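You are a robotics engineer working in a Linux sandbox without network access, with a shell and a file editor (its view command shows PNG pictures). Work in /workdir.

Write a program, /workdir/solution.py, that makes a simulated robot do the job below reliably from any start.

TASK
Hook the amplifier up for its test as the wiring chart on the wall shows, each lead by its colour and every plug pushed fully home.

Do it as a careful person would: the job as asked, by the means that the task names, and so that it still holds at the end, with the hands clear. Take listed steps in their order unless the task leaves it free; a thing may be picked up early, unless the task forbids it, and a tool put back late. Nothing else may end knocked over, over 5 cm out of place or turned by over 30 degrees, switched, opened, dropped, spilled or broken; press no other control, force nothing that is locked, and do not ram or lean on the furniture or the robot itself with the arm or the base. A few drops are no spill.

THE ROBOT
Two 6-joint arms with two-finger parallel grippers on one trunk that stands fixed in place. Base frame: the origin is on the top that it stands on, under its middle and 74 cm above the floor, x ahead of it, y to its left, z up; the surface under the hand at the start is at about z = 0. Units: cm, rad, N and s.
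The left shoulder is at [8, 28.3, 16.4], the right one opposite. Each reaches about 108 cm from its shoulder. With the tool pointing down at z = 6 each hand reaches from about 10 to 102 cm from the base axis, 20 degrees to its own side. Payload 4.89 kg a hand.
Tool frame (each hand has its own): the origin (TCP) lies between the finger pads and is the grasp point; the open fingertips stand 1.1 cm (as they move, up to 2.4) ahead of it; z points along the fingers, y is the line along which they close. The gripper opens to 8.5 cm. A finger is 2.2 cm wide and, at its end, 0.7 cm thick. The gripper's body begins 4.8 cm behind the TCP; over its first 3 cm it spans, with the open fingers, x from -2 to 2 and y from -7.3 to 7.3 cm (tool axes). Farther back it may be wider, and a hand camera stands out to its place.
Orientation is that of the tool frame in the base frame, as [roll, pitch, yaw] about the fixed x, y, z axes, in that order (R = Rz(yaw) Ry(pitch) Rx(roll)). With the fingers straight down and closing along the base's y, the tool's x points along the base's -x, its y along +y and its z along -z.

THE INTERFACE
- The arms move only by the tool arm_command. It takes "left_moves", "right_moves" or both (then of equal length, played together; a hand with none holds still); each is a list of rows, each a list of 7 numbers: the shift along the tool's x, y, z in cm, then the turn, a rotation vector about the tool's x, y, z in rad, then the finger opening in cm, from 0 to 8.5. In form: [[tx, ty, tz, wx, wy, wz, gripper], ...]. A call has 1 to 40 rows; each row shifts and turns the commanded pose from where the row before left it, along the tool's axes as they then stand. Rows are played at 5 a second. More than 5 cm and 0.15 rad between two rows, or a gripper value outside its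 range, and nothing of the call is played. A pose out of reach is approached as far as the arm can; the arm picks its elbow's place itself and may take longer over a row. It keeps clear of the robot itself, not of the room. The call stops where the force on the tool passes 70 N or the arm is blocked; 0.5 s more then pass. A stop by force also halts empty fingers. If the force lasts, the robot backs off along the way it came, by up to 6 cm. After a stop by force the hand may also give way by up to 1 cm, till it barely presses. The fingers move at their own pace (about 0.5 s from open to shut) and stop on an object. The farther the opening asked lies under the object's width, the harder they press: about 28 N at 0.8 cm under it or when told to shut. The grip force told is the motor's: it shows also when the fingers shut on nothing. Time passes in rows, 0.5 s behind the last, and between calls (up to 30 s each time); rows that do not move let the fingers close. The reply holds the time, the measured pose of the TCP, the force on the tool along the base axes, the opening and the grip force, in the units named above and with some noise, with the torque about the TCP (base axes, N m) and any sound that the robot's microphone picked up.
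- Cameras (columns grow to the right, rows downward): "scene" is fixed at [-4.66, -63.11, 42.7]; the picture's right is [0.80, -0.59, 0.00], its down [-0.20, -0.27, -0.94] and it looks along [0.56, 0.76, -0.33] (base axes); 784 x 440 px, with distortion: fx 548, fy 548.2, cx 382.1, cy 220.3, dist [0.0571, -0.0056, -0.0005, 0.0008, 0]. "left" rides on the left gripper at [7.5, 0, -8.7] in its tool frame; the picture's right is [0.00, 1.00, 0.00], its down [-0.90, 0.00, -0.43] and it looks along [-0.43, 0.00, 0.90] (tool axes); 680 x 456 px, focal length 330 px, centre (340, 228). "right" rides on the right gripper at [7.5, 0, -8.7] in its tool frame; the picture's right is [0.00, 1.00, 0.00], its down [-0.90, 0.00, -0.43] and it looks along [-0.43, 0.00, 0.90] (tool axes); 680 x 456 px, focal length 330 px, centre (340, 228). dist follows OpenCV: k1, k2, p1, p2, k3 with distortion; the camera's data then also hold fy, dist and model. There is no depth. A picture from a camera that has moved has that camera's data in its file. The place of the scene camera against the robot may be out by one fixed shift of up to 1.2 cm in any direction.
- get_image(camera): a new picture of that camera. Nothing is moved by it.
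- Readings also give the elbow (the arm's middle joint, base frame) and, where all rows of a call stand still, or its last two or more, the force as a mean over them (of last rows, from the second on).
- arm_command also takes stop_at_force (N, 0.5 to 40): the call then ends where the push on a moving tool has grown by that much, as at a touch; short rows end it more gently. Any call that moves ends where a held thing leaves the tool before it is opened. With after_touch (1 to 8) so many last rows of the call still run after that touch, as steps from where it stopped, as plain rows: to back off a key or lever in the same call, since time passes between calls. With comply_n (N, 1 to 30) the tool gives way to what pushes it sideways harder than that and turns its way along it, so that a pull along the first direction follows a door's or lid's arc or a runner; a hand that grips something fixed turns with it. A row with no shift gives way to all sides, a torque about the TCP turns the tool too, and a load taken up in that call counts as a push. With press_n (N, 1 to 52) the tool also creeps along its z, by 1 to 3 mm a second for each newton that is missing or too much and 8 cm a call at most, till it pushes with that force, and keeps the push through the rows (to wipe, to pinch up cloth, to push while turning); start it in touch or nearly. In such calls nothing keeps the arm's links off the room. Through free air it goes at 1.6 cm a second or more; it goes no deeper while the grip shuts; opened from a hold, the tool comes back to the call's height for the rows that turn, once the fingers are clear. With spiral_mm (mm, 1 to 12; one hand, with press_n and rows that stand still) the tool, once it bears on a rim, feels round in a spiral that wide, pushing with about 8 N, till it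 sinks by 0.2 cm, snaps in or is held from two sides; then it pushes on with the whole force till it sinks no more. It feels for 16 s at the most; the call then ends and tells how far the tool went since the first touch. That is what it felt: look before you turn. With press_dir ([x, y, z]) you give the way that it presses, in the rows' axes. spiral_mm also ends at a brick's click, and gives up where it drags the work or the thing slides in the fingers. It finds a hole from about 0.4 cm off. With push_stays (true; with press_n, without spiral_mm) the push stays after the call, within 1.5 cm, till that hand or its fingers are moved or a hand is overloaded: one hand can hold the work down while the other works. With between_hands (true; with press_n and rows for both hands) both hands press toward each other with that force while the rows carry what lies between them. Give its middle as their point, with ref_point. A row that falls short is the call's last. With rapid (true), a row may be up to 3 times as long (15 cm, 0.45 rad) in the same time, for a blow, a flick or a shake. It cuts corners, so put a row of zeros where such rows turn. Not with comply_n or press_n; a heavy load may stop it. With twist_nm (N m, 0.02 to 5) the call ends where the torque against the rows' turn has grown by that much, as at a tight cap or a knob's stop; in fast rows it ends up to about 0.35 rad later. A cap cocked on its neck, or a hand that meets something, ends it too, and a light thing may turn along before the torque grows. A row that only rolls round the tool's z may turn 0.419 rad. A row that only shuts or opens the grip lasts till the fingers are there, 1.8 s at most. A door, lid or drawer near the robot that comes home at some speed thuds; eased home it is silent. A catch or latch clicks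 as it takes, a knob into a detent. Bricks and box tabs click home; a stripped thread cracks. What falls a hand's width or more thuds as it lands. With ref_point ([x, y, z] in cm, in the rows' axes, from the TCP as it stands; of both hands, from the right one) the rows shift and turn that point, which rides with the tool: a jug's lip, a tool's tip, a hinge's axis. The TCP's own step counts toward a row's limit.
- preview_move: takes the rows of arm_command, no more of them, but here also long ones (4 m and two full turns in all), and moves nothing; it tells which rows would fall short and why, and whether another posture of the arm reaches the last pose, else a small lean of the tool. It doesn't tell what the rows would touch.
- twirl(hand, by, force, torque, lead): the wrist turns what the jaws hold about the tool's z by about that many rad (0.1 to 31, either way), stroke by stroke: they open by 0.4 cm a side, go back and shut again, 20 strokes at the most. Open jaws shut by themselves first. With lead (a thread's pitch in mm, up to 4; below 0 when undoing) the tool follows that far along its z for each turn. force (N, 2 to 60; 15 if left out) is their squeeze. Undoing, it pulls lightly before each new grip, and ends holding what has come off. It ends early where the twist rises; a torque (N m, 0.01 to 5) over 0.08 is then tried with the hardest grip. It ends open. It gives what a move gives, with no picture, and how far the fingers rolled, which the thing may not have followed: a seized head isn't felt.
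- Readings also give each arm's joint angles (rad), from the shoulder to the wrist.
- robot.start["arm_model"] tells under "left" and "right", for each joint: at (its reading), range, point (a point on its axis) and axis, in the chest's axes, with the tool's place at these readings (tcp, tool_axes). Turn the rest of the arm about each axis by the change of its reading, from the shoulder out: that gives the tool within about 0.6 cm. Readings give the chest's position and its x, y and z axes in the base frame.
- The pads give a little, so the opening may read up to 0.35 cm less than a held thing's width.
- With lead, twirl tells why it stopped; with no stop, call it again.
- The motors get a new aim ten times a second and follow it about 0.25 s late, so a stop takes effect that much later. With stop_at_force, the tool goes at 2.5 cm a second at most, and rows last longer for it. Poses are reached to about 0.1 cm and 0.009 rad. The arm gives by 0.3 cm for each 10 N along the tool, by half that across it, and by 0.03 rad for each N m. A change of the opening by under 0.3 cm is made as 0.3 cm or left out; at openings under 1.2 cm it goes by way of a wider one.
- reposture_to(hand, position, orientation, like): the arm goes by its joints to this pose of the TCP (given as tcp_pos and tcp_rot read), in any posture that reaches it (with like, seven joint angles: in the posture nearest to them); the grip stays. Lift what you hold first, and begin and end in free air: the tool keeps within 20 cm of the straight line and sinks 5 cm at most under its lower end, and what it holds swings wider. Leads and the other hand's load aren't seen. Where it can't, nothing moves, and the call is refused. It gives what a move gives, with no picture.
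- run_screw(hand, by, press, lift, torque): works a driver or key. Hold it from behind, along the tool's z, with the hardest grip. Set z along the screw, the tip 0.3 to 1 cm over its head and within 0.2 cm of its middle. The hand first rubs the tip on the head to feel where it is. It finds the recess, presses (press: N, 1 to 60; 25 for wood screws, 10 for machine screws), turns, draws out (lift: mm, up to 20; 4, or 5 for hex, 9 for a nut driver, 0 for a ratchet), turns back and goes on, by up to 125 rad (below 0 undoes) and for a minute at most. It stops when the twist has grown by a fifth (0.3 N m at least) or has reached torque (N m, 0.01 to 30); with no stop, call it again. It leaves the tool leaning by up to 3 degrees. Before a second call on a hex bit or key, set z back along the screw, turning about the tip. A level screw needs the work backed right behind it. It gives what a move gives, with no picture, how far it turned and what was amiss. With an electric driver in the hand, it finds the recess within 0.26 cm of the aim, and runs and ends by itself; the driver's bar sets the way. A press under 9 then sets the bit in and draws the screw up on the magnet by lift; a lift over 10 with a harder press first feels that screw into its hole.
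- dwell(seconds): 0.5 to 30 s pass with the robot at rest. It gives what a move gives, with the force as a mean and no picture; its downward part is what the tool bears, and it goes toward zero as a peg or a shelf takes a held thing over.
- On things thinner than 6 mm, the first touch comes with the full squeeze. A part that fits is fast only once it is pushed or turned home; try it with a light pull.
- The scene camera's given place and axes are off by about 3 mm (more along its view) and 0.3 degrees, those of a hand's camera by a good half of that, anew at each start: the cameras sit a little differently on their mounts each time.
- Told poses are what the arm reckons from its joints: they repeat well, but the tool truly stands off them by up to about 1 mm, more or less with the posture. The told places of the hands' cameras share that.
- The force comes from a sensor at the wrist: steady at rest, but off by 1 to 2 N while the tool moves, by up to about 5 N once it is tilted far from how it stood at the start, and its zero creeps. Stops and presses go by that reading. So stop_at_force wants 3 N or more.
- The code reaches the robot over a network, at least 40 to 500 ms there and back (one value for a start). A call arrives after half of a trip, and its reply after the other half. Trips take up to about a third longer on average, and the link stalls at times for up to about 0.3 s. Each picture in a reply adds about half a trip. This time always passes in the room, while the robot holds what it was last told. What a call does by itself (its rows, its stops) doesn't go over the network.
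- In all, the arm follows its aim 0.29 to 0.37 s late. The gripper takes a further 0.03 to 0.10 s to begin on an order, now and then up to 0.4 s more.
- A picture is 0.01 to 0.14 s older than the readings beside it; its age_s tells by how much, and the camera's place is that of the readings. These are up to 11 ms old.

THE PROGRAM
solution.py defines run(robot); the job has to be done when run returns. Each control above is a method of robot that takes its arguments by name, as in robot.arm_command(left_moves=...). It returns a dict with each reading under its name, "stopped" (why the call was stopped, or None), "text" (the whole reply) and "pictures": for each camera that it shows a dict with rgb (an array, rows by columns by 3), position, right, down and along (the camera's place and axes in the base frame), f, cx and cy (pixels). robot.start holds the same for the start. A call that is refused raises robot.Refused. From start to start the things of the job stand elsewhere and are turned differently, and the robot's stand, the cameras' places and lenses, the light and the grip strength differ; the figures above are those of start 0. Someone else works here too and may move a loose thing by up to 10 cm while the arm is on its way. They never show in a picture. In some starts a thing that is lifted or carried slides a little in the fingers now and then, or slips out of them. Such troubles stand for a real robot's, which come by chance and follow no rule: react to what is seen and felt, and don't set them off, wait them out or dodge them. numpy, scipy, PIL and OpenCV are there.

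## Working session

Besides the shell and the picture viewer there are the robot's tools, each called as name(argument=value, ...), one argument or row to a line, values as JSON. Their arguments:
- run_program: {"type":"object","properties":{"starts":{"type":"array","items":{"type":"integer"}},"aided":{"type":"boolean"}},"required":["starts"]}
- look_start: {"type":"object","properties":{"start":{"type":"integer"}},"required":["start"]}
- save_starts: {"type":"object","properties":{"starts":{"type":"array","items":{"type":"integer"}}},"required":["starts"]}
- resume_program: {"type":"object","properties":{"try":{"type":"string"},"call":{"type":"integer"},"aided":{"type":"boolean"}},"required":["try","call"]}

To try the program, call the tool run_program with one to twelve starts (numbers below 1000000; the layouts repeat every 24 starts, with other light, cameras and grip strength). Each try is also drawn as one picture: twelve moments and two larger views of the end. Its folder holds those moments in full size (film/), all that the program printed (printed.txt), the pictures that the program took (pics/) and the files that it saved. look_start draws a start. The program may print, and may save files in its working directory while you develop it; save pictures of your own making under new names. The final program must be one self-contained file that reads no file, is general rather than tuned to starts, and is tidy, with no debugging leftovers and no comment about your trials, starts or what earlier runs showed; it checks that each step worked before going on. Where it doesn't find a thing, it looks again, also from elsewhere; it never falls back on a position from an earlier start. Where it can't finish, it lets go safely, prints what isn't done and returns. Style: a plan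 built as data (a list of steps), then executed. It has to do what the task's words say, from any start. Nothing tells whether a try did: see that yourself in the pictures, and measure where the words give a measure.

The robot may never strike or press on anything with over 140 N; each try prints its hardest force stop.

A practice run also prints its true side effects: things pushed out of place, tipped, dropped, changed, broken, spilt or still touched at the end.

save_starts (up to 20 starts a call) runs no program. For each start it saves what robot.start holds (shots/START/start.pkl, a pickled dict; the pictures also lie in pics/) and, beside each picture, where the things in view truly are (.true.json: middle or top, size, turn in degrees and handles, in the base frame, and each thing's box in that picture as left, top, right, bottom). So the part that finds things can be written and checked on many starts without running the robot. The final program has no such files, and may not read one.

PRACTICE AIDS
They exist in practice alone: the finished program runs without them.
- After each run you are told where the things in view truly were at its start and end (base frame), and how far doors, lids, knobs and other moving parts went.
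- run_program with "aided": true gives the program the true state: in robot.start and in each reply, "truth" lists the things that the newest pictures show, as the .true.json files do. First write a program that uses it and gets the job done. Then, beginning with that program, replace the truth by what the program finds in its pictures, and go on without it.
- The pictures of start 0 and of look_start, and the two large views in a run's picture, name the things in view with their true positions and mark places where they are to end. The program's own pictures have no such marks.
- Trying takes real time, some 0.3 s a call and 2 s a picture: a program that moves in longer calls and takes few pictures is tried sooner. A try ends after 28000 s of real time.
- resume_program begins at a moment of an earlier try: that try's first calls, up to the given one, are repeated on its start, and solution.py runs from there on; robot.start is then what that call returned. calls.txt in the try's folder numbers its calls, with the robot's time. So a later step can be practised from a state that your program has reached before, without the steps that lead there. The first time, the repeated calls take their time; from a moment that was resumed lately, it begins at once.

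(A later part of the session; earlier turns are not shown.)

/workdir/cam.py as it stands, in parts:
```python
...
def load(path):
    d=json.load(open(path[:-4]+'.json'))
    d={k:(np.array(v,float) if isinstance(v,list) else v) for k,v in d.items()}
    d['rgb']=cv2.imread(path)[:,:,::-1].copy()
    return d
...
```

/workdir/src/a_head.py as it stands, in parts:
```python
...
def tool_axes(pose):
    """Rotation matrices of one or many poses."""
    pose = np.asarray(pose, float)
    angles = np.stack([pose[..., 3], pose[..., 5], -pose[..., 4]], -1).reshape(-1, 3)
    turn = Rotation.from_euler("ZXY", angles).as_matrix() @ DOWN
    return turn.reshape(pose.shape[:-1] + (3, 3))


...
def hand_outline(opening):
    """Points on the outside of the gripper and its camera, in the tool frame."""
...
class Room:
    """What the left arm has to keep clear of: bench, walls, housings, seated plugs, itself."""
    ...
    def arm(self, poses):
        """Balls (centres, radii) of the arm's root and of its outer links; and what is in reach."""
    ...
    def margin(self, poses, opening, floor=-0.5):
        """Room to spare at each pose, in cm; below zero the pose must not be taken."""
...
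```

```bash
cd /workdir; ls; ls src runs runs/006_start7; cat src/a_head.py
```

```text
base.py
cam.py
col.py
kin.py
mont.py
mrot.py
pics
runs
shots
solution.py
src
start0
v
runs:
003_start0
004_start0
005_start0
006_start7

runs/006_start7:
calls.txt
film
film.png
pics
prev.pkl
printed.txt
solution.py

src:
a_head.py
b_see.py
"""Hook the amplifier up as the wiring chart shows.

The left hand does the work and the right one is parked. A hand pose is the array
[x, y, z, heading, tilt, roll] (cm, rad): with all angles zero the fingers point down and
close along y; heading turns about the vertical, tilt swings the fingertips ahead along the
heading and roll swings them to its left.
"""
import itertools
from dataclasses import dataclass

import cv2
import numpy as np
from scipy import ndimage
from scipy.optimize import least_squares
from scipy.spatial.transform import Rotation

# Plugs (cm): radius of the body and length of the pin, by the colour of the lead.
PLUGS = {"blue": (0.75, 2.9), "green": (0.75, 2.9), "black": (0.6, 0.9),
         "white": (0.6, 1.3), "red": (0.6, 1.3), "yellow": (0.6, 1.3)}
BODY, SLEEVE = 2.9, 1.0

# Sockets from left to right, on the chart as on the bench, with the height of their housings.
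SOCKETS = [("LEFT IN", 12.8), ("TONE L", 9.4), ("TONE R", 9.4), ("SPK L", 9.4), ("IN L", 9.4),
           ("IN R", 9.4), ("DC IN", 9.4), ("MON", 9.4), ("SPK R", 9.4), ("12 V OUT", 9.4),
           ("LEVEL IN", 12.8), ("RIGHT IN", 12.8)]
RING_RADII = (0.42, 1.03)
RING_HEIGHT = 4.0       # first guess; the survey measures it
ROW_LENGTH = 82.0       # the housings stand within this of the side wall
BACK_WALL = 27.0        # behind the housings' fronts

# The robot.
DOWN = np.diag([-1.0, 1.0, -1.0])
CAMERA_AT = np.array([7.5, 0.0, -8.7])
CAMERA_AXES = np.array([[0.0, -0.903, -0.43], [1.0, 0.0, 0.0], [0.0, -0.43, 0.903]])
FREE_ROWS = 252         # picture rows that the fingers never cover
PARKED = np.array([32.0, -50.0, 42.0, 0.0, 0.0, 0.0])
TRAVEL_HEIGHT = 6.0     # fingertips stay over this, clear of seated plugs and their cords


class Setback(Exception):
    """A step did not work out; the hand is free and the step may be tried again."""


# ---------------------------------------------------------------- geometry

def tool_axes(pose):
    """Rotation matrices of one or many poses."""
    pose = np.asarray(pose, float)
    angles = np.stack([pose[..., 3], pose[..., 5], -pose[..., 4]], -1).reshape(-1, 3)
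    turn = Rotation.from_euler("ZXY", angles).as_matrix() @ DOWN
    return turn.reshape(pose.shape[:-1] + (3, 3))


def poses_with(point_in_tool, at, angles):
    """Poses with these angles that bring a point of the tool to a place."""
    poses = np.concatenate([np.zeros_like(angles, float), angles], -1)
    poses[..., :3] = at - np.einsum("...ij,...j->...i", tool_axes(poses), point_in_tool)
    return poses


def shifted(pose, shift):
    moved = np.array(pose, float)
    moved[..., :3] += shift
    return moved


def level(heading):
    """Level unit vectors along the headings."""
    heading = np.asarray(heading, float)
    return np.stack([np.cos(heading), np.sin(heading), np.zeros_like(heading)], -1)


def wrapped(angle):
    return (angle + np.pi) % (2 * np.pi) - np.pi


def grid(*axes):
    """All combinations of the axes' values, one in each row."""
    return np.stack(np.meshgrid(*axes, indexing="ij"), -1).reshape(-1, len(axes)).astype(float)


def plane(xs, ys, zs):
    """Points of a plane, as rows by columns by 3; one of the three is a single number."""
    return np.stack(np.meshgrid(xs, ys, zs, indexing="ij"), -1).squeeze()


def fingertip(opening):
    """How far the fingertips stand ahead of the TCP."""
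    return np.sqrt(5.75 ** 2 - (opening / 2 - 0.57) ** 2) - 3.3


def hand_outline(opening):
    """Points on the outside of the gripper and its camera, in the tool frame."""
    half, tip = opening / 2, fingertip(opening)
    knuckle = 6.4 + 0.07 * opening
    side = [(x, y, tip - back) for back in (0.0, 0.9, 1.8, 2.7, 3.6) for x in (-1.1, 0.0, 1.1)
            for y in (half, half + 0.75 + 0.22 * back)]
    side += [(x, y, z) for x in (-1.0, 1.0) for y, z in (
        (half + 1.0, tip - 4.2), (half + 3.0, tip - 4.6), (half + 3.3, tip - 5.5),
        ((half + 3.3 + knuckle) / 2, -4.8), (knuckle, -6.2), (knuckle, -7.5), (5.5, -9.5))
        for x in (x * (2.0 if y < 4.5 else 1.6),)]
    side += [(x, 1.4, z) for x in (-2.0, 2.0) for z in (-3.5, -5.0, -6.5, -8.0)]
    side += [(4.0 * np.cos(a), 4.0 * np.sin(a), z) for a in np.linspace(0, np.pi, 5)
             for z in (-9.8, -12.0, -15.0)]
    side += [(x, 2.2, z) for x in (-3.5, -5.7) for z in (-8.4, -10.3, -12.3)]
    side += [(x, 1.6, z) for x, z in ((6.5, -9.3), (8.8, -8.2), (10.0, -10.8), (7.5, -12.0))]
    side = np.array(side)
    return np.vstack([side, side * [1, -1, 1]])


class Room:
    """What the left arm has to keep clear of: bench, walls, housings, seated plugs, itself."""

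    def __init__(self, start):
        joints = np.array(start["arm_model"]["left"]["point"]) + start["chest position"]
        self.shoulder = joints[0]
        self.upper_offset = np.linalg.norm(joints[1] - joints[0])
        self.wall = self.face = None
        self.sockets = None     # their centres, once surveyed
        self.seated = {}        # socket index -> colour

    def arm(self, poses):
        """Balls (centres, radii) of the arm's root and of its outer links; and what is in reach."""
        upper, fore, across, wrist_link, hand_link = 42.5, 39.2, 12.7, 10.0, 24.2
        along = tool_axes(poses)[:, :, 2]
        wrist3 = poses[:, :3] - hand_link * along
        out = wrist3 - self.shoulder
        span = np.hypot(out[:, 0], out[:, 1])
        pan = np.arctan2(out[:, 1], out[:, 0]) + np.arcsin(np.minimum(1, (across + 0.7) / span))
        ahead, right, up = level(pan), level(pan - np.pi / 2), np.array([0.0, 0.0, 1.0])
        link = np.cross(right, along)
        bend = np.linalg.norm(link, axis=1)
        link /= bend[:, None]
        wrist2 = wrist3 - wrist_link * link
        wrist1 = wrist2 - across * right
        far, high = np.sum((wrist1 - self.shoulder) * ahead, 1), wrist1[:, 2] - self.shoulder[2]
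        reach = np.hypot(far, high)
        opening = np.clip((upper ** 2 + reach ** 2 - fore ** 2) / (2 * upper * reach), -1, 1)
        rise = (np.arctan2(high, far) + np.arccos(opening))[:, None]
        raised = upper * (np.cos(rise) * ahead + np.sin(rise) * up)
        elbow = self.shoulder + 0.7 * right + raised
        root = [(self.shoulder + 0 * right + up * z, r) for z, r in ((-12, 7.5), (-6, 6.2), (2, 6.2))]
        root += [(self.shoulder + right * s, 6.2) for s in (5, 10, 16)]
        root += [(self.shoulder + right * self.upper_offset + raised * s, 5.3)
                 for s in (0.1, 0.2, 0.3, 0.4, 0.5, 0.6)]
        outer = [(wrist1 + right * s, 4.7 if s < 0 else 4.2) for s in (-2.5, 2, 7, 12)]
        outer += [(wrist2 + link * s, 4.2) for s in (-2, 2, 6, 10)]
        outer += [(wrist3 + along * s, 4.2) for s in (-2, 3, 8)]
        able = ((span > across + 4) & (bend > 0.4) & (reach > 14.5) & (reach < upper + fore - 2)
                & (rise[:, 0] < np.radians(175)) & (np.abs(poses[:, 3] - pan) < np.radians(160)))
        return [(np.stack([c for c, _ in balls], 1), np.array([r for _, r in balls]))
                for balls in (root, outer, [(elbow, 5.6)])] + [able]

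    def distance(self, points):
        """How far points are from the walls, the housings and the seated plugs."""
        x, y, z = np.moveaxis(points, -1, 0)
        gap = np.minimum(self.wall - y, self.face + BACK_WALL - x)
        if self.sockets is None:
            return np.minimum(gap, np.maximum(self.face - x, z - max(h for _, h in SOCKETS)))
        for index, (centre, (_, height)) in enumerate(zip(self.sockets, SOCKETS)):
            aside = np.abs(y - centre[1])
            gap = np.minimum(gap, np.maximum(np.maximum(centre[0] - x, z - height), aside - 5.0))
            if index in self.seated:
                before = np.maximum(centre[0] - BODY - SLEEVE - x, 0)
                radius = PLUGS[self.seated[index]][0]
                gap = np.minimum(gap, np.sqrt(before ** 2 + aside ** 2 + (z - centre[2]) ** 2) - radius)
        return gap

    def margin(self, poses, opening, floor=-0.5):
        """Room to spare at each pose, in cm; below zero the pose must not be taken."""
        poses = np.atleast_2d(poses)
        (root, root_r), (outer, outer_r), (elbow, elbow_r), able = self.arm(poses)
        hand = poses[:, None, :3] + hand_outline(opening) @ tool_axes(poses).transpose(0, 2, 1)
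        own = np.linalg.norm(outer[:, :, None] - root[:, None], axis=-1) - outer_r[:, None] - root_r
        own_hand = np.linalg.norm(hand[:, ::3, None] - root[:, None], axis=-1) - root_r
        spare = np.min([(self.distance(outer) - outer_r).min(1) - 0.6,
                        (self.distance(elbow) - elbow_r).min(1) - 1.0,
                        self.distance(hand).min(1) - 0.2,
                        hand[..., 2].min(1) - floor,
                        own.min((1, 2)) - 1.5,
                        own_hand.min((1, 2)) - 2.5], 0)
        return np.where(able, spare, -10.0)

    def line_margin(self, starts, ends, opening, floor=-0.5, samples=12):
        """The least margin along straight ways between poses."""
        starts, ends = np.broadcast_arrays(np.atleast_2d(starts), np.atleast_2d(ends))
        share = np.linspace(0, 1, samples + 1)[1:, None, None]
        way = (starts + share * (ends - starts)).reshape(-1, 6)
        return self.margin(way, opening, floor).reshape(samples, -1).min(0)

    def route(self, start, goal, opening):
        """Poses to pass through from start to goal, straight or by a detour."""
        lowest = [(p[:3] + hand_outline(opening) @ tool_axes(p).T)[:, 2].min() for p in (start, goal)]
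        floor = min(TRAVEL_HEIGHT, *lowest) - 0.5
        need = min(0.0, self.margin(start, opening)[0] - 0.1)
        if self.line_margin(start, goal, opening, floor, 24)[0] >= need:
            return [goal]
        draw = np.random.default_rng(0)
        for size in (0.5, 1.0, 1.5, 2.5, 4.0):
            detour = (draw.normal(size=(120, 6)) * [2.5, 2.5, 2, 0.15, 0.1, 0.1] + [1, -2, 1.5, 0, 0, 0]) * size
            share = draw.uniform(0.05, 0.95, (120, 1))
            vias = start + share * (goal - start) + detour
            vias = vias[np.argsort(np.linalg.norm(detour * [1, 1, 1, 8, 15, 15], axis=1))]
            for via in vias[self.margin(vias, opening, floor) > 0.3]:
                if self.line_margin([start, via], [via, goal], opening, floor, 18).min() >= need:
                    return [via, goal]
        raise Setback("no clear way for the arm")


# ---------------------------------------------------------------- moving

class Hand:
    """One arm with its gripper, moved along straight lines between poses."""

    def __init__(self, robot, name):
        self.robot, self.name = robot, name
        self.pose, self.grip = np.zeros(6), 8.5
        self.note(robot.start)

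    def note(self, reply):
        turn = Rotation.from_euler("xyz", reply[self.name + "_tcp_rot"]).as_matrix()
        heading, roll, pitch = Rotation.from_matrix(turn @ DOWN).as_euler("ZXY")
        heading = self.pose[3] + wrapped(heading - self.pose[3])
        self.pose = np.array([*reply[self.name + "_tcp_pos"], heading, -pitch, roll])
        self.opening = reply[self.name + "_opening"]
        return reply

    def play(self, rows, **options):
        return self.note(self.robot.arm_command(**{self.name + "_moves": rows}, **options))

    def move(self, goal, step=4.0, settle=0, **options):
        """Go straight to a pose, at most step cm a row; then stand for settle rows."""
        change = goal - self.pose
        count = int(np.ceil(max(np.linalg.norm(change[:3]) / step, np.linalg.norm(change[3:]) / 0.11, 1)))
        way = self.pose + np.linspace(0, 1, count + 1)[:, None] * change
        axes = tool_axes(way)
        shifts = np.einsum("nji,nj->ni", axes[:-1], np.diff(way[:, :3], axis=0))
        turns = Rotation.from_matrix(axes[:-1].transpose(0, 2, 1) @ axes[1:]).as_rotvec()
        rows = np.vstack([np.hstack([shifts, turns]), np.zeros((settle, 6))])
        rows = [row + [float(self.grip)] for row in rows.tolist()]
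        for first in range(0, len(rows), 40):
            self.pose[3] = way[min(first + 20, count), 3]
            reply = self.play(rows[first:first + 40], **options)
            if reply["stopped"]:
                break
        return reply

    def stand(self, rows=1, **options):
        return self.play([[0.0] * 6 + [float(self.grip)]] * rows, **options)

        self.grip = opening
        return self.stand()

    def is_at(self, goal):
        error = np.abs(self.pose - goal)
        return error[:3].max() < 0.4 and error[3:].max() < 0.04
```

```bash
cd /workdir; cat src/b_see.py; cat /tmp/exp.py; cat cam.py; cat mont.py mrot.py
```

```text
# ---------------------------------------------------------------- seeing

class View:
    """A hand camera's picture, with the camera's place corrected by the mount's shift and turn."""

    def __init__(self, picture, mount):
        self.picture = picture
        self.rgb = picture["rgb"]
        told = np.column_stack([picture["right"], picture["down"], picture["along"]])
        self.eye = np.asarray(picture["position"]) + told @ mount[:3]
        self.axes = told @ Rotation.from_rotvec(mount[3:]).as_matrix()
        self.centre = np.array([picture["cx"], picture["cy"]]) - 0.5

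    def pixels(self, points):
        seen = (points - self.eye) @ self.axes
        return self.centre + self.picture["f"] * seen[..., :2] / np.maximum(seen[..., 2:], 0.1)

    def sees(self, points):
        u, v = np.moveaxis(self.pixels(points), -1, 0)
        return (u > 1) & (u < self.rgb.shape[1] - 2) & (v > 1) & (v < FREE_ROWS)

    def colours(self, points):
        """The picture's colours at a rows by columns array of points."""
        where = self.pixels(points).astype(np.float32)
        return cv2.remap(self.rgb.astype(np.float32), where, None, cv2.INTER_LINEAR,
                         borderMode=cv2.BORDER_REPLICATE)


def tones(colours, ground):
    """Brightness, red over green and green over blue, as log ratios to the ground's colour."""
    red, green, blue = np.moveaxis(np.log(colours + 4) - np.log(ground + 4), -1, 0)
    return (red + green + blue) / 3, red - green, green - blue


def ramp(value, low, high):
    return np.clip((value - low) / (high - low), 0, 1)


def bench_ends(view, axis):
    """Where the bare bench ends, ahead of the camera (axis 0) or to its left (axis 1); or None."""
    step = 0.1
    xs = view.eye[0] + np.arange(-4, 3 if axis else 32, step)
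    ys = view.eye[1] + np.arange(-12, 36 if axis else 6, step)
    points = plane(xs, ys, 0.0)
    colours = cv2.GaussianBlur(view.colours(points), (0, 0), 1.5)
    near = view.sees(points) & (np.linalg.norm(points[..., :2] - view.eye[:2], axis=-1) < 8)
    light, red, yellow = tones(colours, np.median(colours[near], 0))
    strange = np.median(np.hypot(red, yellow) + 0.1 * ramp(light, -0.6, -1.0), 1 - axis)
    beyond = ndimage.binary_opening(ndimage.median_filter(strange, 31) > 0.075, np.ones(30))
    places = (xs, ys)[axis]
    ends = places[beyond & (places > view.eye[axis])]
    return ends[0] if len(ends) else None


def find_rings(view, face, wall):
    """Centres of the sockets' light rings in a view, as points on the plane x = face."""
    step = 0.06
    ys, zs = np.arange(wall - ROW_LENGTH - 10, wall, step), np.arange(0.5, 7.5, step)
    points = plane(face, ys, zs)
    radius = np.hypot(*np.mgrid[-21:22, -21:22]) * step
    ring = (radius > RING_RADII[0]) & (radius < RING_RADII[1])
    ring = cv2.GaussianBlur(ring.astype(np.float32), (0, 0), 1.5)
    match = cv2.matchTemplate(view.colours(points).mean(-1), ring, cv2.TM_CCOEFF_NORMED)
    whole = ndimage.minimum_filter(view.sees(points), 43)[21:-21, 21:-21]
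    peaks = (match == ndimage.maximum_filter(match, 41)) & (match > 0.72) & whole
    centres = []
    for i, j in np.argwhere(peaks[1:-1, 1:-1]) + 1:
        fine = [0.5 * (a - c) / (a - 2 * b + c) for a, b, c in (match[i - 1:i + 2, j], match[i, j - 1:j + 2])]
        centres.append([face, ys[i + 21] + fine[0] * step, zs[j + 21] + fine[1] * step])
    return np.array(centres).reshape(-1, 3)


def fit_sockets(views, face, wall):
    """The sockets' centres and the camera's mount, from several views of the rings; or None."""
    sightings = []
    for index, view in enumerate(views):
        rings = find_rings(view, face, wall)
        if len(rings) >= 2:
            rings = rings[np.abs(rings[:, 2] - np.median(rings[:, 2])) < 0.6]
            sightings += [(ring[1], index, *view.pixels(ring)) for ring in rings]
    if not sightings:
        return None
    sightings = np.array(sorted(sightings, reverse=True))
    groups = np.split(sightings, np.flatnonzero(-np.diff(sightings[:, 0]) > 1.8) + 1)
    groups = [group for group in groups if len(group) >= 2]
    if len(groups) != len(SOCKETS):
        return None
    socket = np.concatenate([np.full(len(group), i) for i, group in enumerate(groups)])
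    sightings = np.vstack(groups)

    def centres(values):
        x, slant, z, ys = values[6], values[7], values[8], values[9:]
        return np.column_stack([x + slant * (ys - ys.mean()), ys, np.full(len(ys), z)])

    def misses(values):
        where = centres(values)[socket]
        out = [values[:3] / 0.4, values[3:6] / 0.008]
        for index, view in enumerate(views):
            mine = sightings[:, 1] == index
            out.append((View(view.picture, values[:6]).pixels(where[mine]) - sightings[mine, 2:]).ravel())
        return np.concatenate(out)

    guess = np.concatenate([np.zeros(6), [face, 0.0, RING_HEIGHT], [group[:, 0].mean() for group in groups]])
    fit = least_squares(misses, guess, loss="soft_l1", x_scale="jac")
    if np.median(np.abs(fit.fun)) > 1.0:
        return None
    return centres(fit.x), fit.x[:6]


def chart_lines(view, x, middle):
    """The colour of the line that leaves each socket of the chart, from left to right; or None."""
    step = 0.1
    points = plane(x, np.arange(middle + 45, middle - 45, -step), np.arange(50, 15, -step))
    colours, seen = view.colours(points).transpose(1, 0, 2), view.sees(points).T
    paper = np.stack([ndimage.grey_closing(colours[..., c], (1, 21)) for c in range(3)], -1)
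    shade = np.log(colours.mean(-1) + 4) - np.log(np.percentile(colours.mean(-1)[seen], 70) + 4)
    boxes = ndimage.binary_opening((shade < -0.35) & seen, np.ones((7, 13)))
    widths = boxes.sum(1)
    if widths.max() < 20 / step:
        return None
    band = np.flatnonzero(widths > 0.4 * widths.max())
    columns = np.flatnonzero(boxes[band].any(0))
    inside = slice(columns[0], columns[-1])
    votes = []
    for row in range(band[-1], band[-1] + int(5 / step)):
        strip = np.s_[row:row + 5, inside]
        light, red, yellow = tones(colours[strip].mean(0), paper[strip].mean(0))
        ink = np.maximum(-light, 0) + np.hypot(red, yellow)
        labels, count = ndimage.label(ndimage.binary_closing(ink > 0.07, np.ones(6)))
        names = []
        for (line,) in ndimage.find_objects(labels):
            at = line.start + int(np.argmax(ink[line]))
            names.append(ink_name(light[at], red[at], yellow[at]))
        if sorted(names) == sorted(2 * list(PLUGS)):
            votes.append(tuple(names))
    best = max(set(votes), key=votes.count, default=None)
    return best if votes.count(best) >= 3 else None


def ink_name(light, red, yellow):
    """The name of a line's colour on white paper."""
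    if np.hypot(red, yellow) < 0.15 + 0.1 * abs(light):
        return "black" if light < -0.55 else "white"
    hues = {"red": 0, "yellow": 80, "green": 160, "blue": 230}
    return min(hues, key=lambda name: abs(wrapped(np.arctan2(yellow, red) - np.radians(hues[name]))))


def run(robot):
    import pickle
    right, hand = Hand(robot,'right'), Hand(robot,'left')
    right.move(PARKED)
    room=Room(robot.start); v=View(robot.start['pictures']['left'],np.zeros(6))
    room.face, room.wall = bench_ends(v,0), bench_ends(v,1)
    print(room.face, room.wall)
    hand.move(np.array([42,25,18,0,0,0.]))
    rng=np.random.default_rng(1); out=[]
    while len(out)<500:
        g=np.array([rng.uniform(10,46),rng.uniform(-25,56),rng.uniform(2.6,25),rng.uniform(-2,2),rng.uniform(-.5,.6),rng.uniform(-.4,.6)])
        room.wall=200; room.face=200
        m=room.margin(g,2.0)[0]
        if m>6 and rng.random()<0.9 or m<-4 and rng.random()<0.8: continue
        rows=[]
        hand.play=lambda r,**k:(rows.extend(r),{'stopped':None})[1]
        p=hand.pose.copy(); hand.move(g); hand.pose=p
        if len(rows)>40: continue
        r=robot.preview_move(left_moves=rows)
        out.append((p,g,len(rows),r['text']))
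    pickle.dump(out,open('prev.pkl','wb'))
import json, cv2, numpy as np
def load(path):
    d=json.load(open(path[:-4]+'.json'))
    d={k:(np.array(v,float) if isinstance(v,list) else v) for k,v in d.items()}
    d['rgb']=cv2.imread(path)[:,:,::-1].copy()
    return d
def ray(c,u,v):
    u=np.asarray(u,float)[...,None]; v=np.asarray(v,float)[...,None]
    r=c['along']+(u-c['cx'])/c['f']*c['right']+(v-c['cy'])/c['f']*c['down']
    return r/np.linalg.norm(r,axis=-1,keepdims=True)
def proj(c,P):
    d=np.asarray(P,float)-c['position']; z=d@c['along']
    return np.stack([c['cx']+c['f']*(d@c['right'])/z, c['cy']+c['f']*(d@c['down'])/z],-1)
def hit(c,u,v,axis,val):
    r=ray(c,u,v); t=(val-c['position'][axis])/r[...,axis]
    return c['position']+r*t[...,None]
def tri(obs):
    A=np.zeros((3,3)); b=np.zeros(3)
    for c,u,v in obs:
        r=ray(c,u,v); M=np.eye(3)-np.outer(r,r); A+=M; b+=M@c['position']
    return np.linalg.solve(A,b)
def front(c,x,y0,y1,z0,z1,ppc):
    Y,Z=np.meshgrid(np.arange(y1,y0,-1/ppc),np.arange(z1,z0,-1/ppc))
    uv=proj(c,np.stack([np.full_like(Y,x),Y,Z],-1)).astype(np.float32)
    return cv2.remap(c['rgb'],uv[...,0],uv[...,1],cv2.INTER_CUBIC)
def top(c,z,x0,x1,y0,y1,ppc):
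    Y,X=np.meshgrid(np.arange(y1,y0,-1/ppc),np.arange(x1,x0,-1/ppc))
    uv=proj(c,np.stack([X,Y,np.full_like(Y,z)],-1)).astype(np.float32)
    return cv2.remap(c['rgb'],uv[...,0],uv[...,1],cv2.INTER_CUBIC)
import sys, cv2, numpy as np
def mont(ims, cols, out, scale=1.0):
    ims=[cv2.resize(i,None,fx=scale,fy=scale,interpolation=cv2.INTER_AREA if scale<1 else cv2.INTER_CUBIC) for i in ims]
    h=max(i.shape[0] for i in ims); w=max(i.shape[1] for i in ims)
    rows=(len(ims)+cols-1)//cols
    M=np.zeros((rows*h,cols*w,3),np.uint8)
    for k,i in enumerate(ims):
        M[(k//cols)*h:(k//cols)*h+i.shape[0],(k%cols)*w:(k%cols)*w+i.shape[1]]=i
    cv2.imwrite(out,M)
if __name__=='__main__':
    out,cols,scale=sys.argv[1],int(sys.argv[2]),float(sys.argv[3])
    ims=[]
    for f in sys.argv[4:]:
        i=cv2.imread(f); cv2.putText(i,f[-32:],(4,14),0,0.5,(0,255,255),1); ims.append(i)
    mont(ims,cols,out,scale)
import sys,cv2
from mont import mont
out,cols,scale=sys.argv[1],int(sys.argv[2]),float(sys.argv[3])
ims=[]
for f in sys.argv[4:]:
    i=cv2.imread(f)
    if 'scene' not in f: i=cv2.rotate(i,cv2.ROTATE_180)
    cv2.putText(i,f[-34:],(4,14),0,0.5,(0,255,255),1); ims.append(i)
mont(ims,cols,out,scale)
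```

View /workdir/start0/pics/000_scene.png

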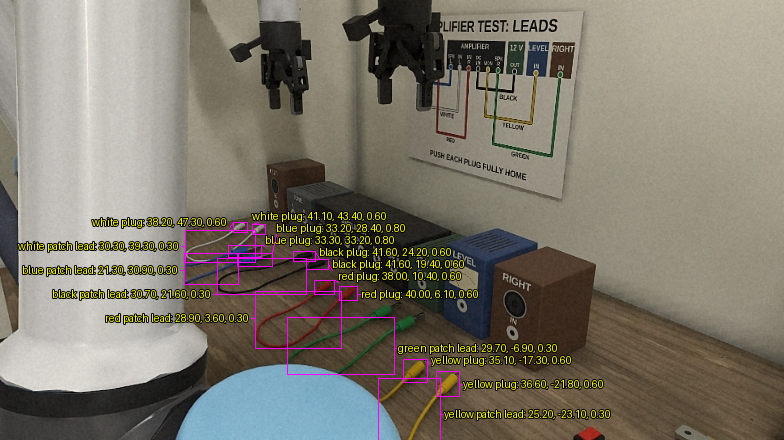

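```bash
cd /workdir; python mrot.py v/starts.png 4 0.55 $(for i in 0 1 2 3 4 5 6 7 8 9 10 11; do ls shots/$i/pics/*left.png; done); ls shots/0 shots/0/pics; cat > /tmp/an.py <<'E'
import pickle,numpy as np,sys
exec(open('/workdir/src/a_head.py').read())
out=pickle.load(open('/workdir/runs/006_start7/prev.pkl','rb'))
st=pickle.load(open('/workdir/shots/7/start.pkl','rb'))
room=Room(st); room.wall=room.face=200
import re,collections
res=[]
for p,g,n,t in out:
    way=p+np.linspace(0,1,n+1)[1:,None]*(g-p)
    m=room.margin(way,2.0,floor=-100)
    ok='every row is in reach' in t
    res.append((m.min(),m[-1],ok,t,g,n,m))
res.sort(key=lambda r:r[0])
bins=[-11,-9,-4,-3,-2,-1,0,1,2,3,5,100]
for a,b in zip(bins,bins[1:]):
    r=[x for x in res if a<=x[0]<b]; print(a,b,len(r),sum(x[2] for x in r))
for r in res:
    if r[0]>-0.5 and not r[2]: print(np.round(r[0],1),np.round(r[4],2),r[5],r[3][:300])
E
python /tmp/an.py
```

```text
shots/0:
pics
start.pkl

shots/0/pics:
000_left.json
000_left.png
000_left.true.json
000_right.json
000_right.png
000_right.true.json
000_scene.json
000_scene.png
000_scene.true.json
-11 -9 24 3
-9 -4 110 96
-4 -3 34 26
-3 -2 51 46
-2 -1 48 42
-1 0 39 32
0 1 30 27
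1 2 28 26
2 3 20 19
3 5 25 23
5 100 91 78
-0.4 [10.29 -9.78  6.92 -0.83  0.16  0.52] 13 left hand would fall short: row 12, 13 (row 12: the arm would meet the robot's body; short by 0.6 cm and 0.017 rad; no clear posture reaches the last pose from here; it does with the tool turned by [0.227, -0.035, 0.122] rad about the base axes)
-0.3 [ 20.34 -16.22  22.23   0.43   0.58   0.2 ] 12 left hand would fall short: row 10, 11, 12 (row 10: the arm would meet the other arm; short by 2.6 cm and 0.035 rad; no clear posture reaches the last pose from here)
0.2 [ 27.18 -21.13   3.03   0.28   0.05   0.23] 13 left hand would fall short: row 13 (row 13: the arm would meet the other arm; short by 1.6 cm and 0.017 rad; no clear posture reaches the last pose from here; it does with the tool turned by [-0.244, -0.07, -0.017] rad about the base axes)
0.4 [ 18.77 -22.31   9.24  -1.39   0.4    0.36] 14 left hand would fall short: row 14 (row 14: the arm would meet the other arm; short by 3.7 cm and 0.105 rad; no clear posture reaches the last pose from here; it does with the tool turned by [-0.332, -0.401, 0.0] rad about the base axes)
0.6 [ 24.77 -15.27   6.93  -0.53  -0.25   0.58] 12 left hand would fall short: row 12 (row 12: the arm would meet the other arm; short by 1.8 cm and 0.035 rad; no clear posture reaches the last pose from here; it does with the tool turned by [-0.244, 0.105, 0.052] rad about the base axes)
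1.6 [22.13 52.74 20.7  -1.31  0.57 -0.37] 14 left hand would fall short: row 10, 11, 12, 13, 14 (row 10: the arm would meet the robot's body; short by 1.2 cm and 0.052 rad; another posture of the arm reaches the last pose)
1.9 [ 23.17 -23.16   5.28   0.88  -0.12   0.57] 14 left hand would fall short: row 13, 14 (row 13: the arm would meet the other arm; short by 1.9 cm and 0.035 rad; no clear posture reaches the last pose from here; it does with the tool turned by [-0.332, 0.279, 0.279] rad about the base axes)
2.9 [32.74 41.4  23.5  -1.35  0.4   0.38] 14 left hand would fall short: row 11, 12, 13, 14 (row 11: the arm would meet the robot's body; short by 0.4 cm and 0.035 rad; no clear posture reaches the last pose from here; it does with the tool turned by [-0.017, 0.244, -0.087] rad about the base axes)
3.7 [ 2.023e+01 -2.421e+01  5.070e+00 -1.470e+00 -2.000e-02  3.800e-01] 14 left hand would fall short: row 12, 13, 14 (row 12: the arm would meet the other arm; short by 0.7 cm and 0.017 rad; no clear posture reaches the last pose from here)
3.9 [10.44  7.97  4.96 -0.59  0.26  0.55] 10 left hand would fall short: row 10 (row 10: the arm would meet the robot's body; short by 3.2 cm and 0.07 rad; no clear posture reaches the last pose from here; it does with the tool turned by [-0.192, 0.175, -0.052] rad about the base axes)
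5.7 [ 13.55 -22.79  14.28   1.02  -0.36  -0.2 ] 14 left hand would fall short: row 13, 14 (row 13: the arm would meet the other arm; short by 1.7 cm and 0.035 rad; no clear posture reaches the last pose from here)
6.1 [ 17.7  -16.61   9.81   1.04   0.33   0.32] 13 left hand would fall short: row 12, 13 (row 12: the arm would meet the other arm; short by 3.1 cm and 0.07 rad; no clear posture reaches the last pose from here)
7.2 [ 16.9  -13.41  12.44   0.74   0.43  -0.19] 12 left hand would fall short: row 12 (row 12: the arm would meet the other arm; short by 3.6 cm and 0.07 rad; no clear posture reaches the last pose from here; it does with the tool turned by [-0.244, 0.017, -0.105] rad about the base axes)
7.4 [ 14.48 -18.49  20.91  -1.3   -0.46   0.16] 13 left hand would fall short: row 12, 13 (row 12: the arm would meet the other arm; short by 3.0 cm and 0.07 rad; no clear posture reaches the last pose from here)
8.2 [ 1.058e+01 -1.983e+01  7.060e+00 -8.700e-01  1.000e-02  1.700e-01] 14 left hand would fall short: row 13, 14 (row 13: the arm would meet the other arm; short by 4.0 cm and 0.07 rad; no clear posture reaches the last pose from here; it does with the tool turned by [-0.035, -0.524, -0.052] rad about the base axes)
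8.6 [10.32  7.6   6.61  0.83  0.37 -0.26] 10 left hand would fall short: row 10 (row 10: the arm would meet the robot's body; short by 1.5 cm and 0.035 rad; no clear posture reaches the last pose from here; it does with the tool turned by [-0.244, -0.017, -0.105] rad about the base axes)
9.8 [ 1.841e+01 -2.382e+01  1.608e+01 -1.100e+00 -4.900e-01 -2.000e-02] 14 left hand would fall short: row 12, 13, 14 (row 12: the arm would meet the other arm; short by 1.0 cm and 0.017 rad; no clear posture reaches the last pose from here)
15.5 [15.05 -2.26 22.66 -1.98 -0.5   0.45] 19 left hand would fall short: row 16, 17, 18, 19 (row 16: the arm would meet the other arm; short by 1.6 cm and 0.087 rad; no clear posture reaches the last pose from here; it does with the tool turned by [-0.175, -0.105, -0.157] rad about the base axes)
18.3 [ 24.47 -15.76  15.27   0.89   0.26  -0.39] 12 left hand would fall short: row 12 (row 12: the arm would meet the other arm; short by 1.5 cm and 0.035 rad; no clear posture reaches the last pose from here; it does with the tool turned by [-0.227, -0.035, -0.122] rad about the base axes)
18.4 [ 17.12 -22.09   2.81  -0.53  -0.29   0.1 ] 14 left hand would fall short: row 13, 14 (row 13: the arm would meet the other arm; short by 1.1 cm and 0.017 rad; no clear posture reaches the last pose from here)
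18.9 [ 30.78 -24.82  13.99  -1.9   -0.38   0.45] 19 left hand would fall short: row 19 (row 19: the arm would meet the other arm; short by 1.5 cm and 0.052 rad; no clear posture reaches the last pose from here; it does with the tool turned by [-0.227, 0.07, -0.105] rad about the base axes)
19.0 [ 15.52 -15.34   5.65  -0.52  -0.07   0.38] 13 left hand would fall short: row 12, 13 (row 12: the arm would meet the other arm; short by 1.6 cm and 0.017 rad; no clear posture reaches the last pose from here; it does with the tool turned by [-0.227, 0.122, 0.017] rad about the base axes)
20.2 [ 27.59 -22.5   19.44   0.77   0.54   0.41] 13 left hand would fall short: row 12, 13 (row 12: the arm would meet the other arm; short by 3.3 cm and 0.052 rad; no clear posture reaches the last pose from here; it does with the tool turned by [-0.524, 0.07, -0.035] rad about the base axes)
```

```bash
cd /workdir; cat > /tmp/an.py <<'E'
import pickle,numpy as np,sys
np.set_printoptions(suppress=True,precision=2,linewidth=200)
exec(open('/workdir/src/a_head.py').read())
out=pickle.load(open('/workdir/runs/006_start7/prev.pkl','rb'))
st=pickle.load(open('/workdir/shots/7/start.pkl','rb'))
room=Room(st); room.wall=room.face=200
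import re,collections
res=[]
for p,g,n,t in out:
    if 'other arm' in t: continue
    way=p+np.linspace(0,1,n+1)[1:,None]*(g-p)
    (root, root_r), (outer, outer_r), (elbow, elbow_r), able = room.arm(way)
    hand = way[:, None, :3] + hand_outline(2.0) @ tool_axes(way).transpose(0, 2, 1)
    own = np.linalg.norm(outer[:, :, None] - root[:, None], axis=-1) - outer_r[:, None] - root_r
    oh = np.linalg.norm(hand[:, ::3, None] - root[:, None], axis=-1) - root_r
    ok='every row is in reach' in t
    k=np.unravel_index(own.argmin(),own.shape)
    first=int(re.search(r'row (\d+)',t).group(1)) if not ok else -1
    res.append((own.min(),oh.min(),able.all(),ok,k,g,n,first,t))
res.sort(key=lambda r:r[0])
for r in res[::3]:
    if r[0]<3: print(round(r[0],1),round(r[1],1),r[2],r[3],[int(x) for x in r[4]],r[5],r[6],r[7])
print()
for r in res:
    if not r[3]: print(round(r[0],1),round(r[1],1),r[2],[int(x) for x in r[4]],r[5],r[6],r[7],r[8][r[8].find('(')+8:][:70])
E
python /tmp/an.py
```

```text
-8.9 -5.6 False False [14, 10, 2] [11.41 46.1   4.65 -1.5  -0.29  0.46] 15 10
-5.5 -5.0 False False [7, 10, 4] [18.52 40.61  5.04 -0.01  0.08 -0.39] 8 5
-4.0 -2.7 False False [13, 10, 4] [14.42 37.9   3.06 -1.47 -0.11 -0.2 ] 14 10
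-1.8 2.1 False False [15, 0, 2] [19.62 17.99  7.88 -1.64  0.45  0.23] 16 12
2.3 -4.1 False False [8, 10, 4] [13.59 39.21 12.7   0.44  0.14  0.36] 9 7
2.6 -3.7 True True [14, 4, 7] [28.42 30.19  3.23  1.55  0.01 -0.04] 15 -1

-8.9 -5.6 False [14, 10, 2] [11.41 46.1   4.65 -1.5  -0.29  0.46] 15 10  the arm would meet the robot's body; short by 2.6 cm and 0.105 rad; n
-6.8 -4.7 False [15, 10, 5] [29.59 28.34  5.18 -1.49  0.57  0.42] 16 10  the arm would meet the robot's body; short by 0.6 cm and 0.07 rad; no
-5.8 -5.0 False [7, 10, 4] [19.38 47.53  4.87 -0.76  0.45  0.29] 9 5 the arm would meet the robot's body; short by 1.1 cm and 0.035 rad; no
-5.5 -5.0 False [7, 10, 4] [18.52 40.61  5.04 -0.01  0.08 -0.39] 8 5 the arm would meet the robot's body; short by 2.2 cm and 0.035 rad; no
-5.0 -4.4 False [16, 10, 3] [16.9  39.99  6.89 -1.67  0.44  0.46] 17 10  the arm would meet the robot's body; short by 1.8 cm and 0.105 rad; n
-4.9 -4.6 False [18, 10, 4] [18.51 36.44  5.1  -1.97 -0.27  0.1 ] 19 15  the arm would meet the robot's body; short by 0.4 cm and 0.017 rad; n
-4.0 -2.7 False [13, 10, 4] [14.42 37.9   3.06 -1.47 -0.11 -0.2 ] 14 10  the arm would meet the robot's body; short by 2.1 cm and 0.087 rad; n
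-3.7 -5.0 False [14, 10, 5] [26.12 31.98  7.85 -1.44  0.56  0.16] 15 11  the arm would meet the robot's body; short by 0.6 cm and 0.052 rad; n
-1.8 0.2 False [12, 0, 2] [29.85 38.96  6.88  1.29  0.11 -0.3 ] 13 11  the arm would meet the robot's body; short by 1.1 cm and 0.07 rad; no
-1.8 2.1 False [15, 0, 2] [19.62 17.99  7.88 -1.64  0.45  0.23] 16 12  the arm would meet the robot's body; short by 0.9 cm and 0.07 rad; no
-0.8 -5.1 False [7, 10, 5] [13.98 31.82  9.36 -0.1  -0.05 -0.03] 8 6 the arm would meet the robot's body; short by 2.2 cm and 0.0 rad; no c
2.2 -4.2 False [5, 10, 4] [20.99 32.15 15.13 -0.06  0.44 -0.35] 6 4 the arm would meet the robot's body; short by 1.1 cm and 0.035 rad; no
2.3 -4.1 False [8, 10, 4] [13.59 39.21 12.7   0.44  0.14  0.36] 9 7 the arm would meet the robot's body; short by 1.8 cm and 0.035 rad; no
2.4 1.7 True [6, 0, 2] [30.75 49.28 13.82 -0.13  0.18  0.47] 7 7 the arm would meet the robot's body; short by 0.6 cm and 0.017 rad; no
2.4 -3.6 False [6, 10, 2] [15.38 33.02 15.72  0.27  0.5  -0.31] 7 4 the arm would meet the robot's body; short by 0.6 cm and 0.017 rad; no
3.3 -3.7 True [8, 10, 4] [16.82 44.97  9.28  0.48 -0.26  0.11] 9 7 the arm would meet the robot's body; short by 1.2 cm and 0.017 rad; no
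3.5 0.8 True [4, 0, 2] [33.95 33.66 12.33  0.22  0.32 -0.36] 5 5 the arm would meet the robot's body; short by 0.8 cm and 0.035 rad; no
4.2 -4.8 True [9, 0, 2] [15.51 49.21 10.86  0.27 -0.34  0.5 ] 10 9 the arm would meet the robot's body; short by 1.4 cm and 0.035 rad; no
4.3 -1.0 True [6, 0, 2] [19.8  31.3  10.97  0.31  0.18  0.1 ] 7 7 the arm would meet the robot's body; short by 3.4 cm and 0.052 rad; no
5.2 0.7 True [14, 0, 2] [12.2  22.92  3.14  1.47 -0.12  0.49] 15 15  the arm would meet the robot's body; short by 1.8 cm and 0.087 rad; n
5.6 -4.8 False [9, 10, 2] [18.93 48.53 19.68 -0.87  0.36  0.52] 10 7 the arm would meet the robot's body; short by 3.0 cm and 0.105 rad; no
6.1 -4.5 False [7, 10, 4] [18.05 40.76 16.47  0.48 -0.02  0.06] 8 7 the arm would meet the robot's body; short by 0.9 cm and 0.017 rad; no
7.0 -2.8 True [9, 10, 4] [17.36 51.8  13.81 -0.19 -0.23  0.13] 10 8 the arm would meet the robot's body; short by 1.1 cm and 0.017 rad; no
7.1 -2.0 False [8, 10, 2] [11.09 37.63 18.77 -0.81  0.02  0.34] 9 7 the arm would meet the robot's body; short by 2.5 cm and 0.07 rad; no 
8.1 -0.7 True [12, 0, 2] [26.4  35.57 13.35  1.41 -0.06 -0.09] 13 13  the arm would meet the robot's body; short by 0.8 cm and 0.052 rad; n
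8.9 -5.0 False [6, 10, 5] [21.01 48.24 20.15 -0.61  0.14  0.23] 8 6 the arm would meet the robot's body; short by 1.7 cm and 0.035 rad; no
9.2 -3.8 True [4, 4, 7] [11.47  8.55 10.52  0.65  0.59 -0.09] 9 9 the arm would meet the robot's body; short by 1.4 cm and 0.035 rad; no
9.2 -2.1 False [17, 10, 5] [17.75 26.79 20.63  1.85 -0.33  0.08] 18 15  the arm would meet the robot's body; short by 0.8 cm and 0.052 rad; n
10.1 -1.9 False [10, 10, 4] [14.09 55.74 22.64 -0.83 -0.42  0.38] 11 9 the arm would meet the robot's body; short by 2.7 cm and 0.052 rad; no
10.1 12.3 True [6, 4, 7] [10.32  7.6   6.61  0.83  0.37 -0.26] 10 10  the arm would meet the robot's body; short by 1.5 cm and 0.035 rad; n
10.5 -0.6 True [18, 10, 5] [21.54 25.41 18.89  1.91 -0.44  0.54] 19 19  the arm would meet the robot's body; short by 0.7 cm and 0.07 rad; no
11.1 -0.2 True [13, 10, 4] [18.09 42.82 18.3  -1.48  0.07 -0.33] 14 10  the arm would meet the robot's body; short by 0.7 cm and 0.035 rad; n
11.3 -1.3 True [8, 10, 5] [24.04 53.95 16.61  0.77  0.07 -0.09] 9 8 the arm would meet the robot's body; short by 0.5 cm and 0.017 rad; an
11.3 -0.3 True [15, 10, 5] [23.89 46.74 17.3   1.66 -0.11  0.02] 16 16  the arm would meet the robot's body; short by 0.6 cm and 0.035 rad; n
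11.5 -0.8 True [13, 10, 4] [18.74 44.92 19.9  -1.47 -0.22 -0.15] 14 14  the arm would meet the robot's body; short by 2.0 cm and 0.105 rad; n
11.8 -1.4 True [18, 10, 4] [12.56 44.   21.71  1.94  0.44  0.53] 19 16  the arm would meet the robot's body; short by 1.6 cm and 0.087 rad; n
11.8 -1.7 True [8, 10, 4] [19.47 43.2  16.15 -0.87 -0.34 -0.28] 9 9 the arm would meet the robot's body; short by 0.4 cm and 0.017 rad; no
11.9 -1.9 True [7, 10, 4] [14.93 36.89 19.46  0.73 -0.16  0.46] 8 8 the arm would meet the robot's body; short by 3.2 cm and 0.105 rad; no
12.3 -1.4 False [5, 10, 6] [19.71 39.8  24.42 -0.55  0.36 -0.02] 7 5 the arm would meet the robot's body; short by 1.2 cm and 0.035 rad; no
12.6 -2.1 True [15, 10, 4] [16.89 34.18 19.94  1.66  0.22  0.11] 16 16  the arm would meet the robot's body; short by 1.4 cm and 0.087 rad; n
13.3 5.4 True [13, 10, 5] [32.74 41.4  23.5  -1.35  0.4   0.38] 14 11  the arm would meet the robot's body; short by 0.4 cm and 0.035 rad; n
14.2 -0.2 True [7, 10, 5] [11.23 28.12 24.1   0.14 -0.46 -0.05] 8 8 the arm would meet the robot's body; short by 1.6 cm and 0.017 rad; no
15.3 -2.7 True [17, 4, 8] [28.88 39.73 22.56  1.91 -0.1  -0.15] 18 18  the arm would meet the robot's body; short by 0.6 cm and 0.052 rad; n
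15.6 2.1 True [4, 4, 8] [10.29 -9.78  6.92 -0.83  0.16  0.52] 13 12  the arm would meet the robot's body; short by 0.6 cm and 0.017 rad; n
16.4 6.4 True [9, 4, 9] [10.44  7.97  4.96 -0.59  0.26  0.55] 10 10  the arm would meet the robot's body; short by 3.2 cm and 0.07 rad; no
16.6 4.1 True [4, 4, 9] [22.13 52.74 20.7  -1.31  0.57 -0.37] 14 10  the arm would meet the robot's body; short by 1.2 cm and 0.052 rad; a
```

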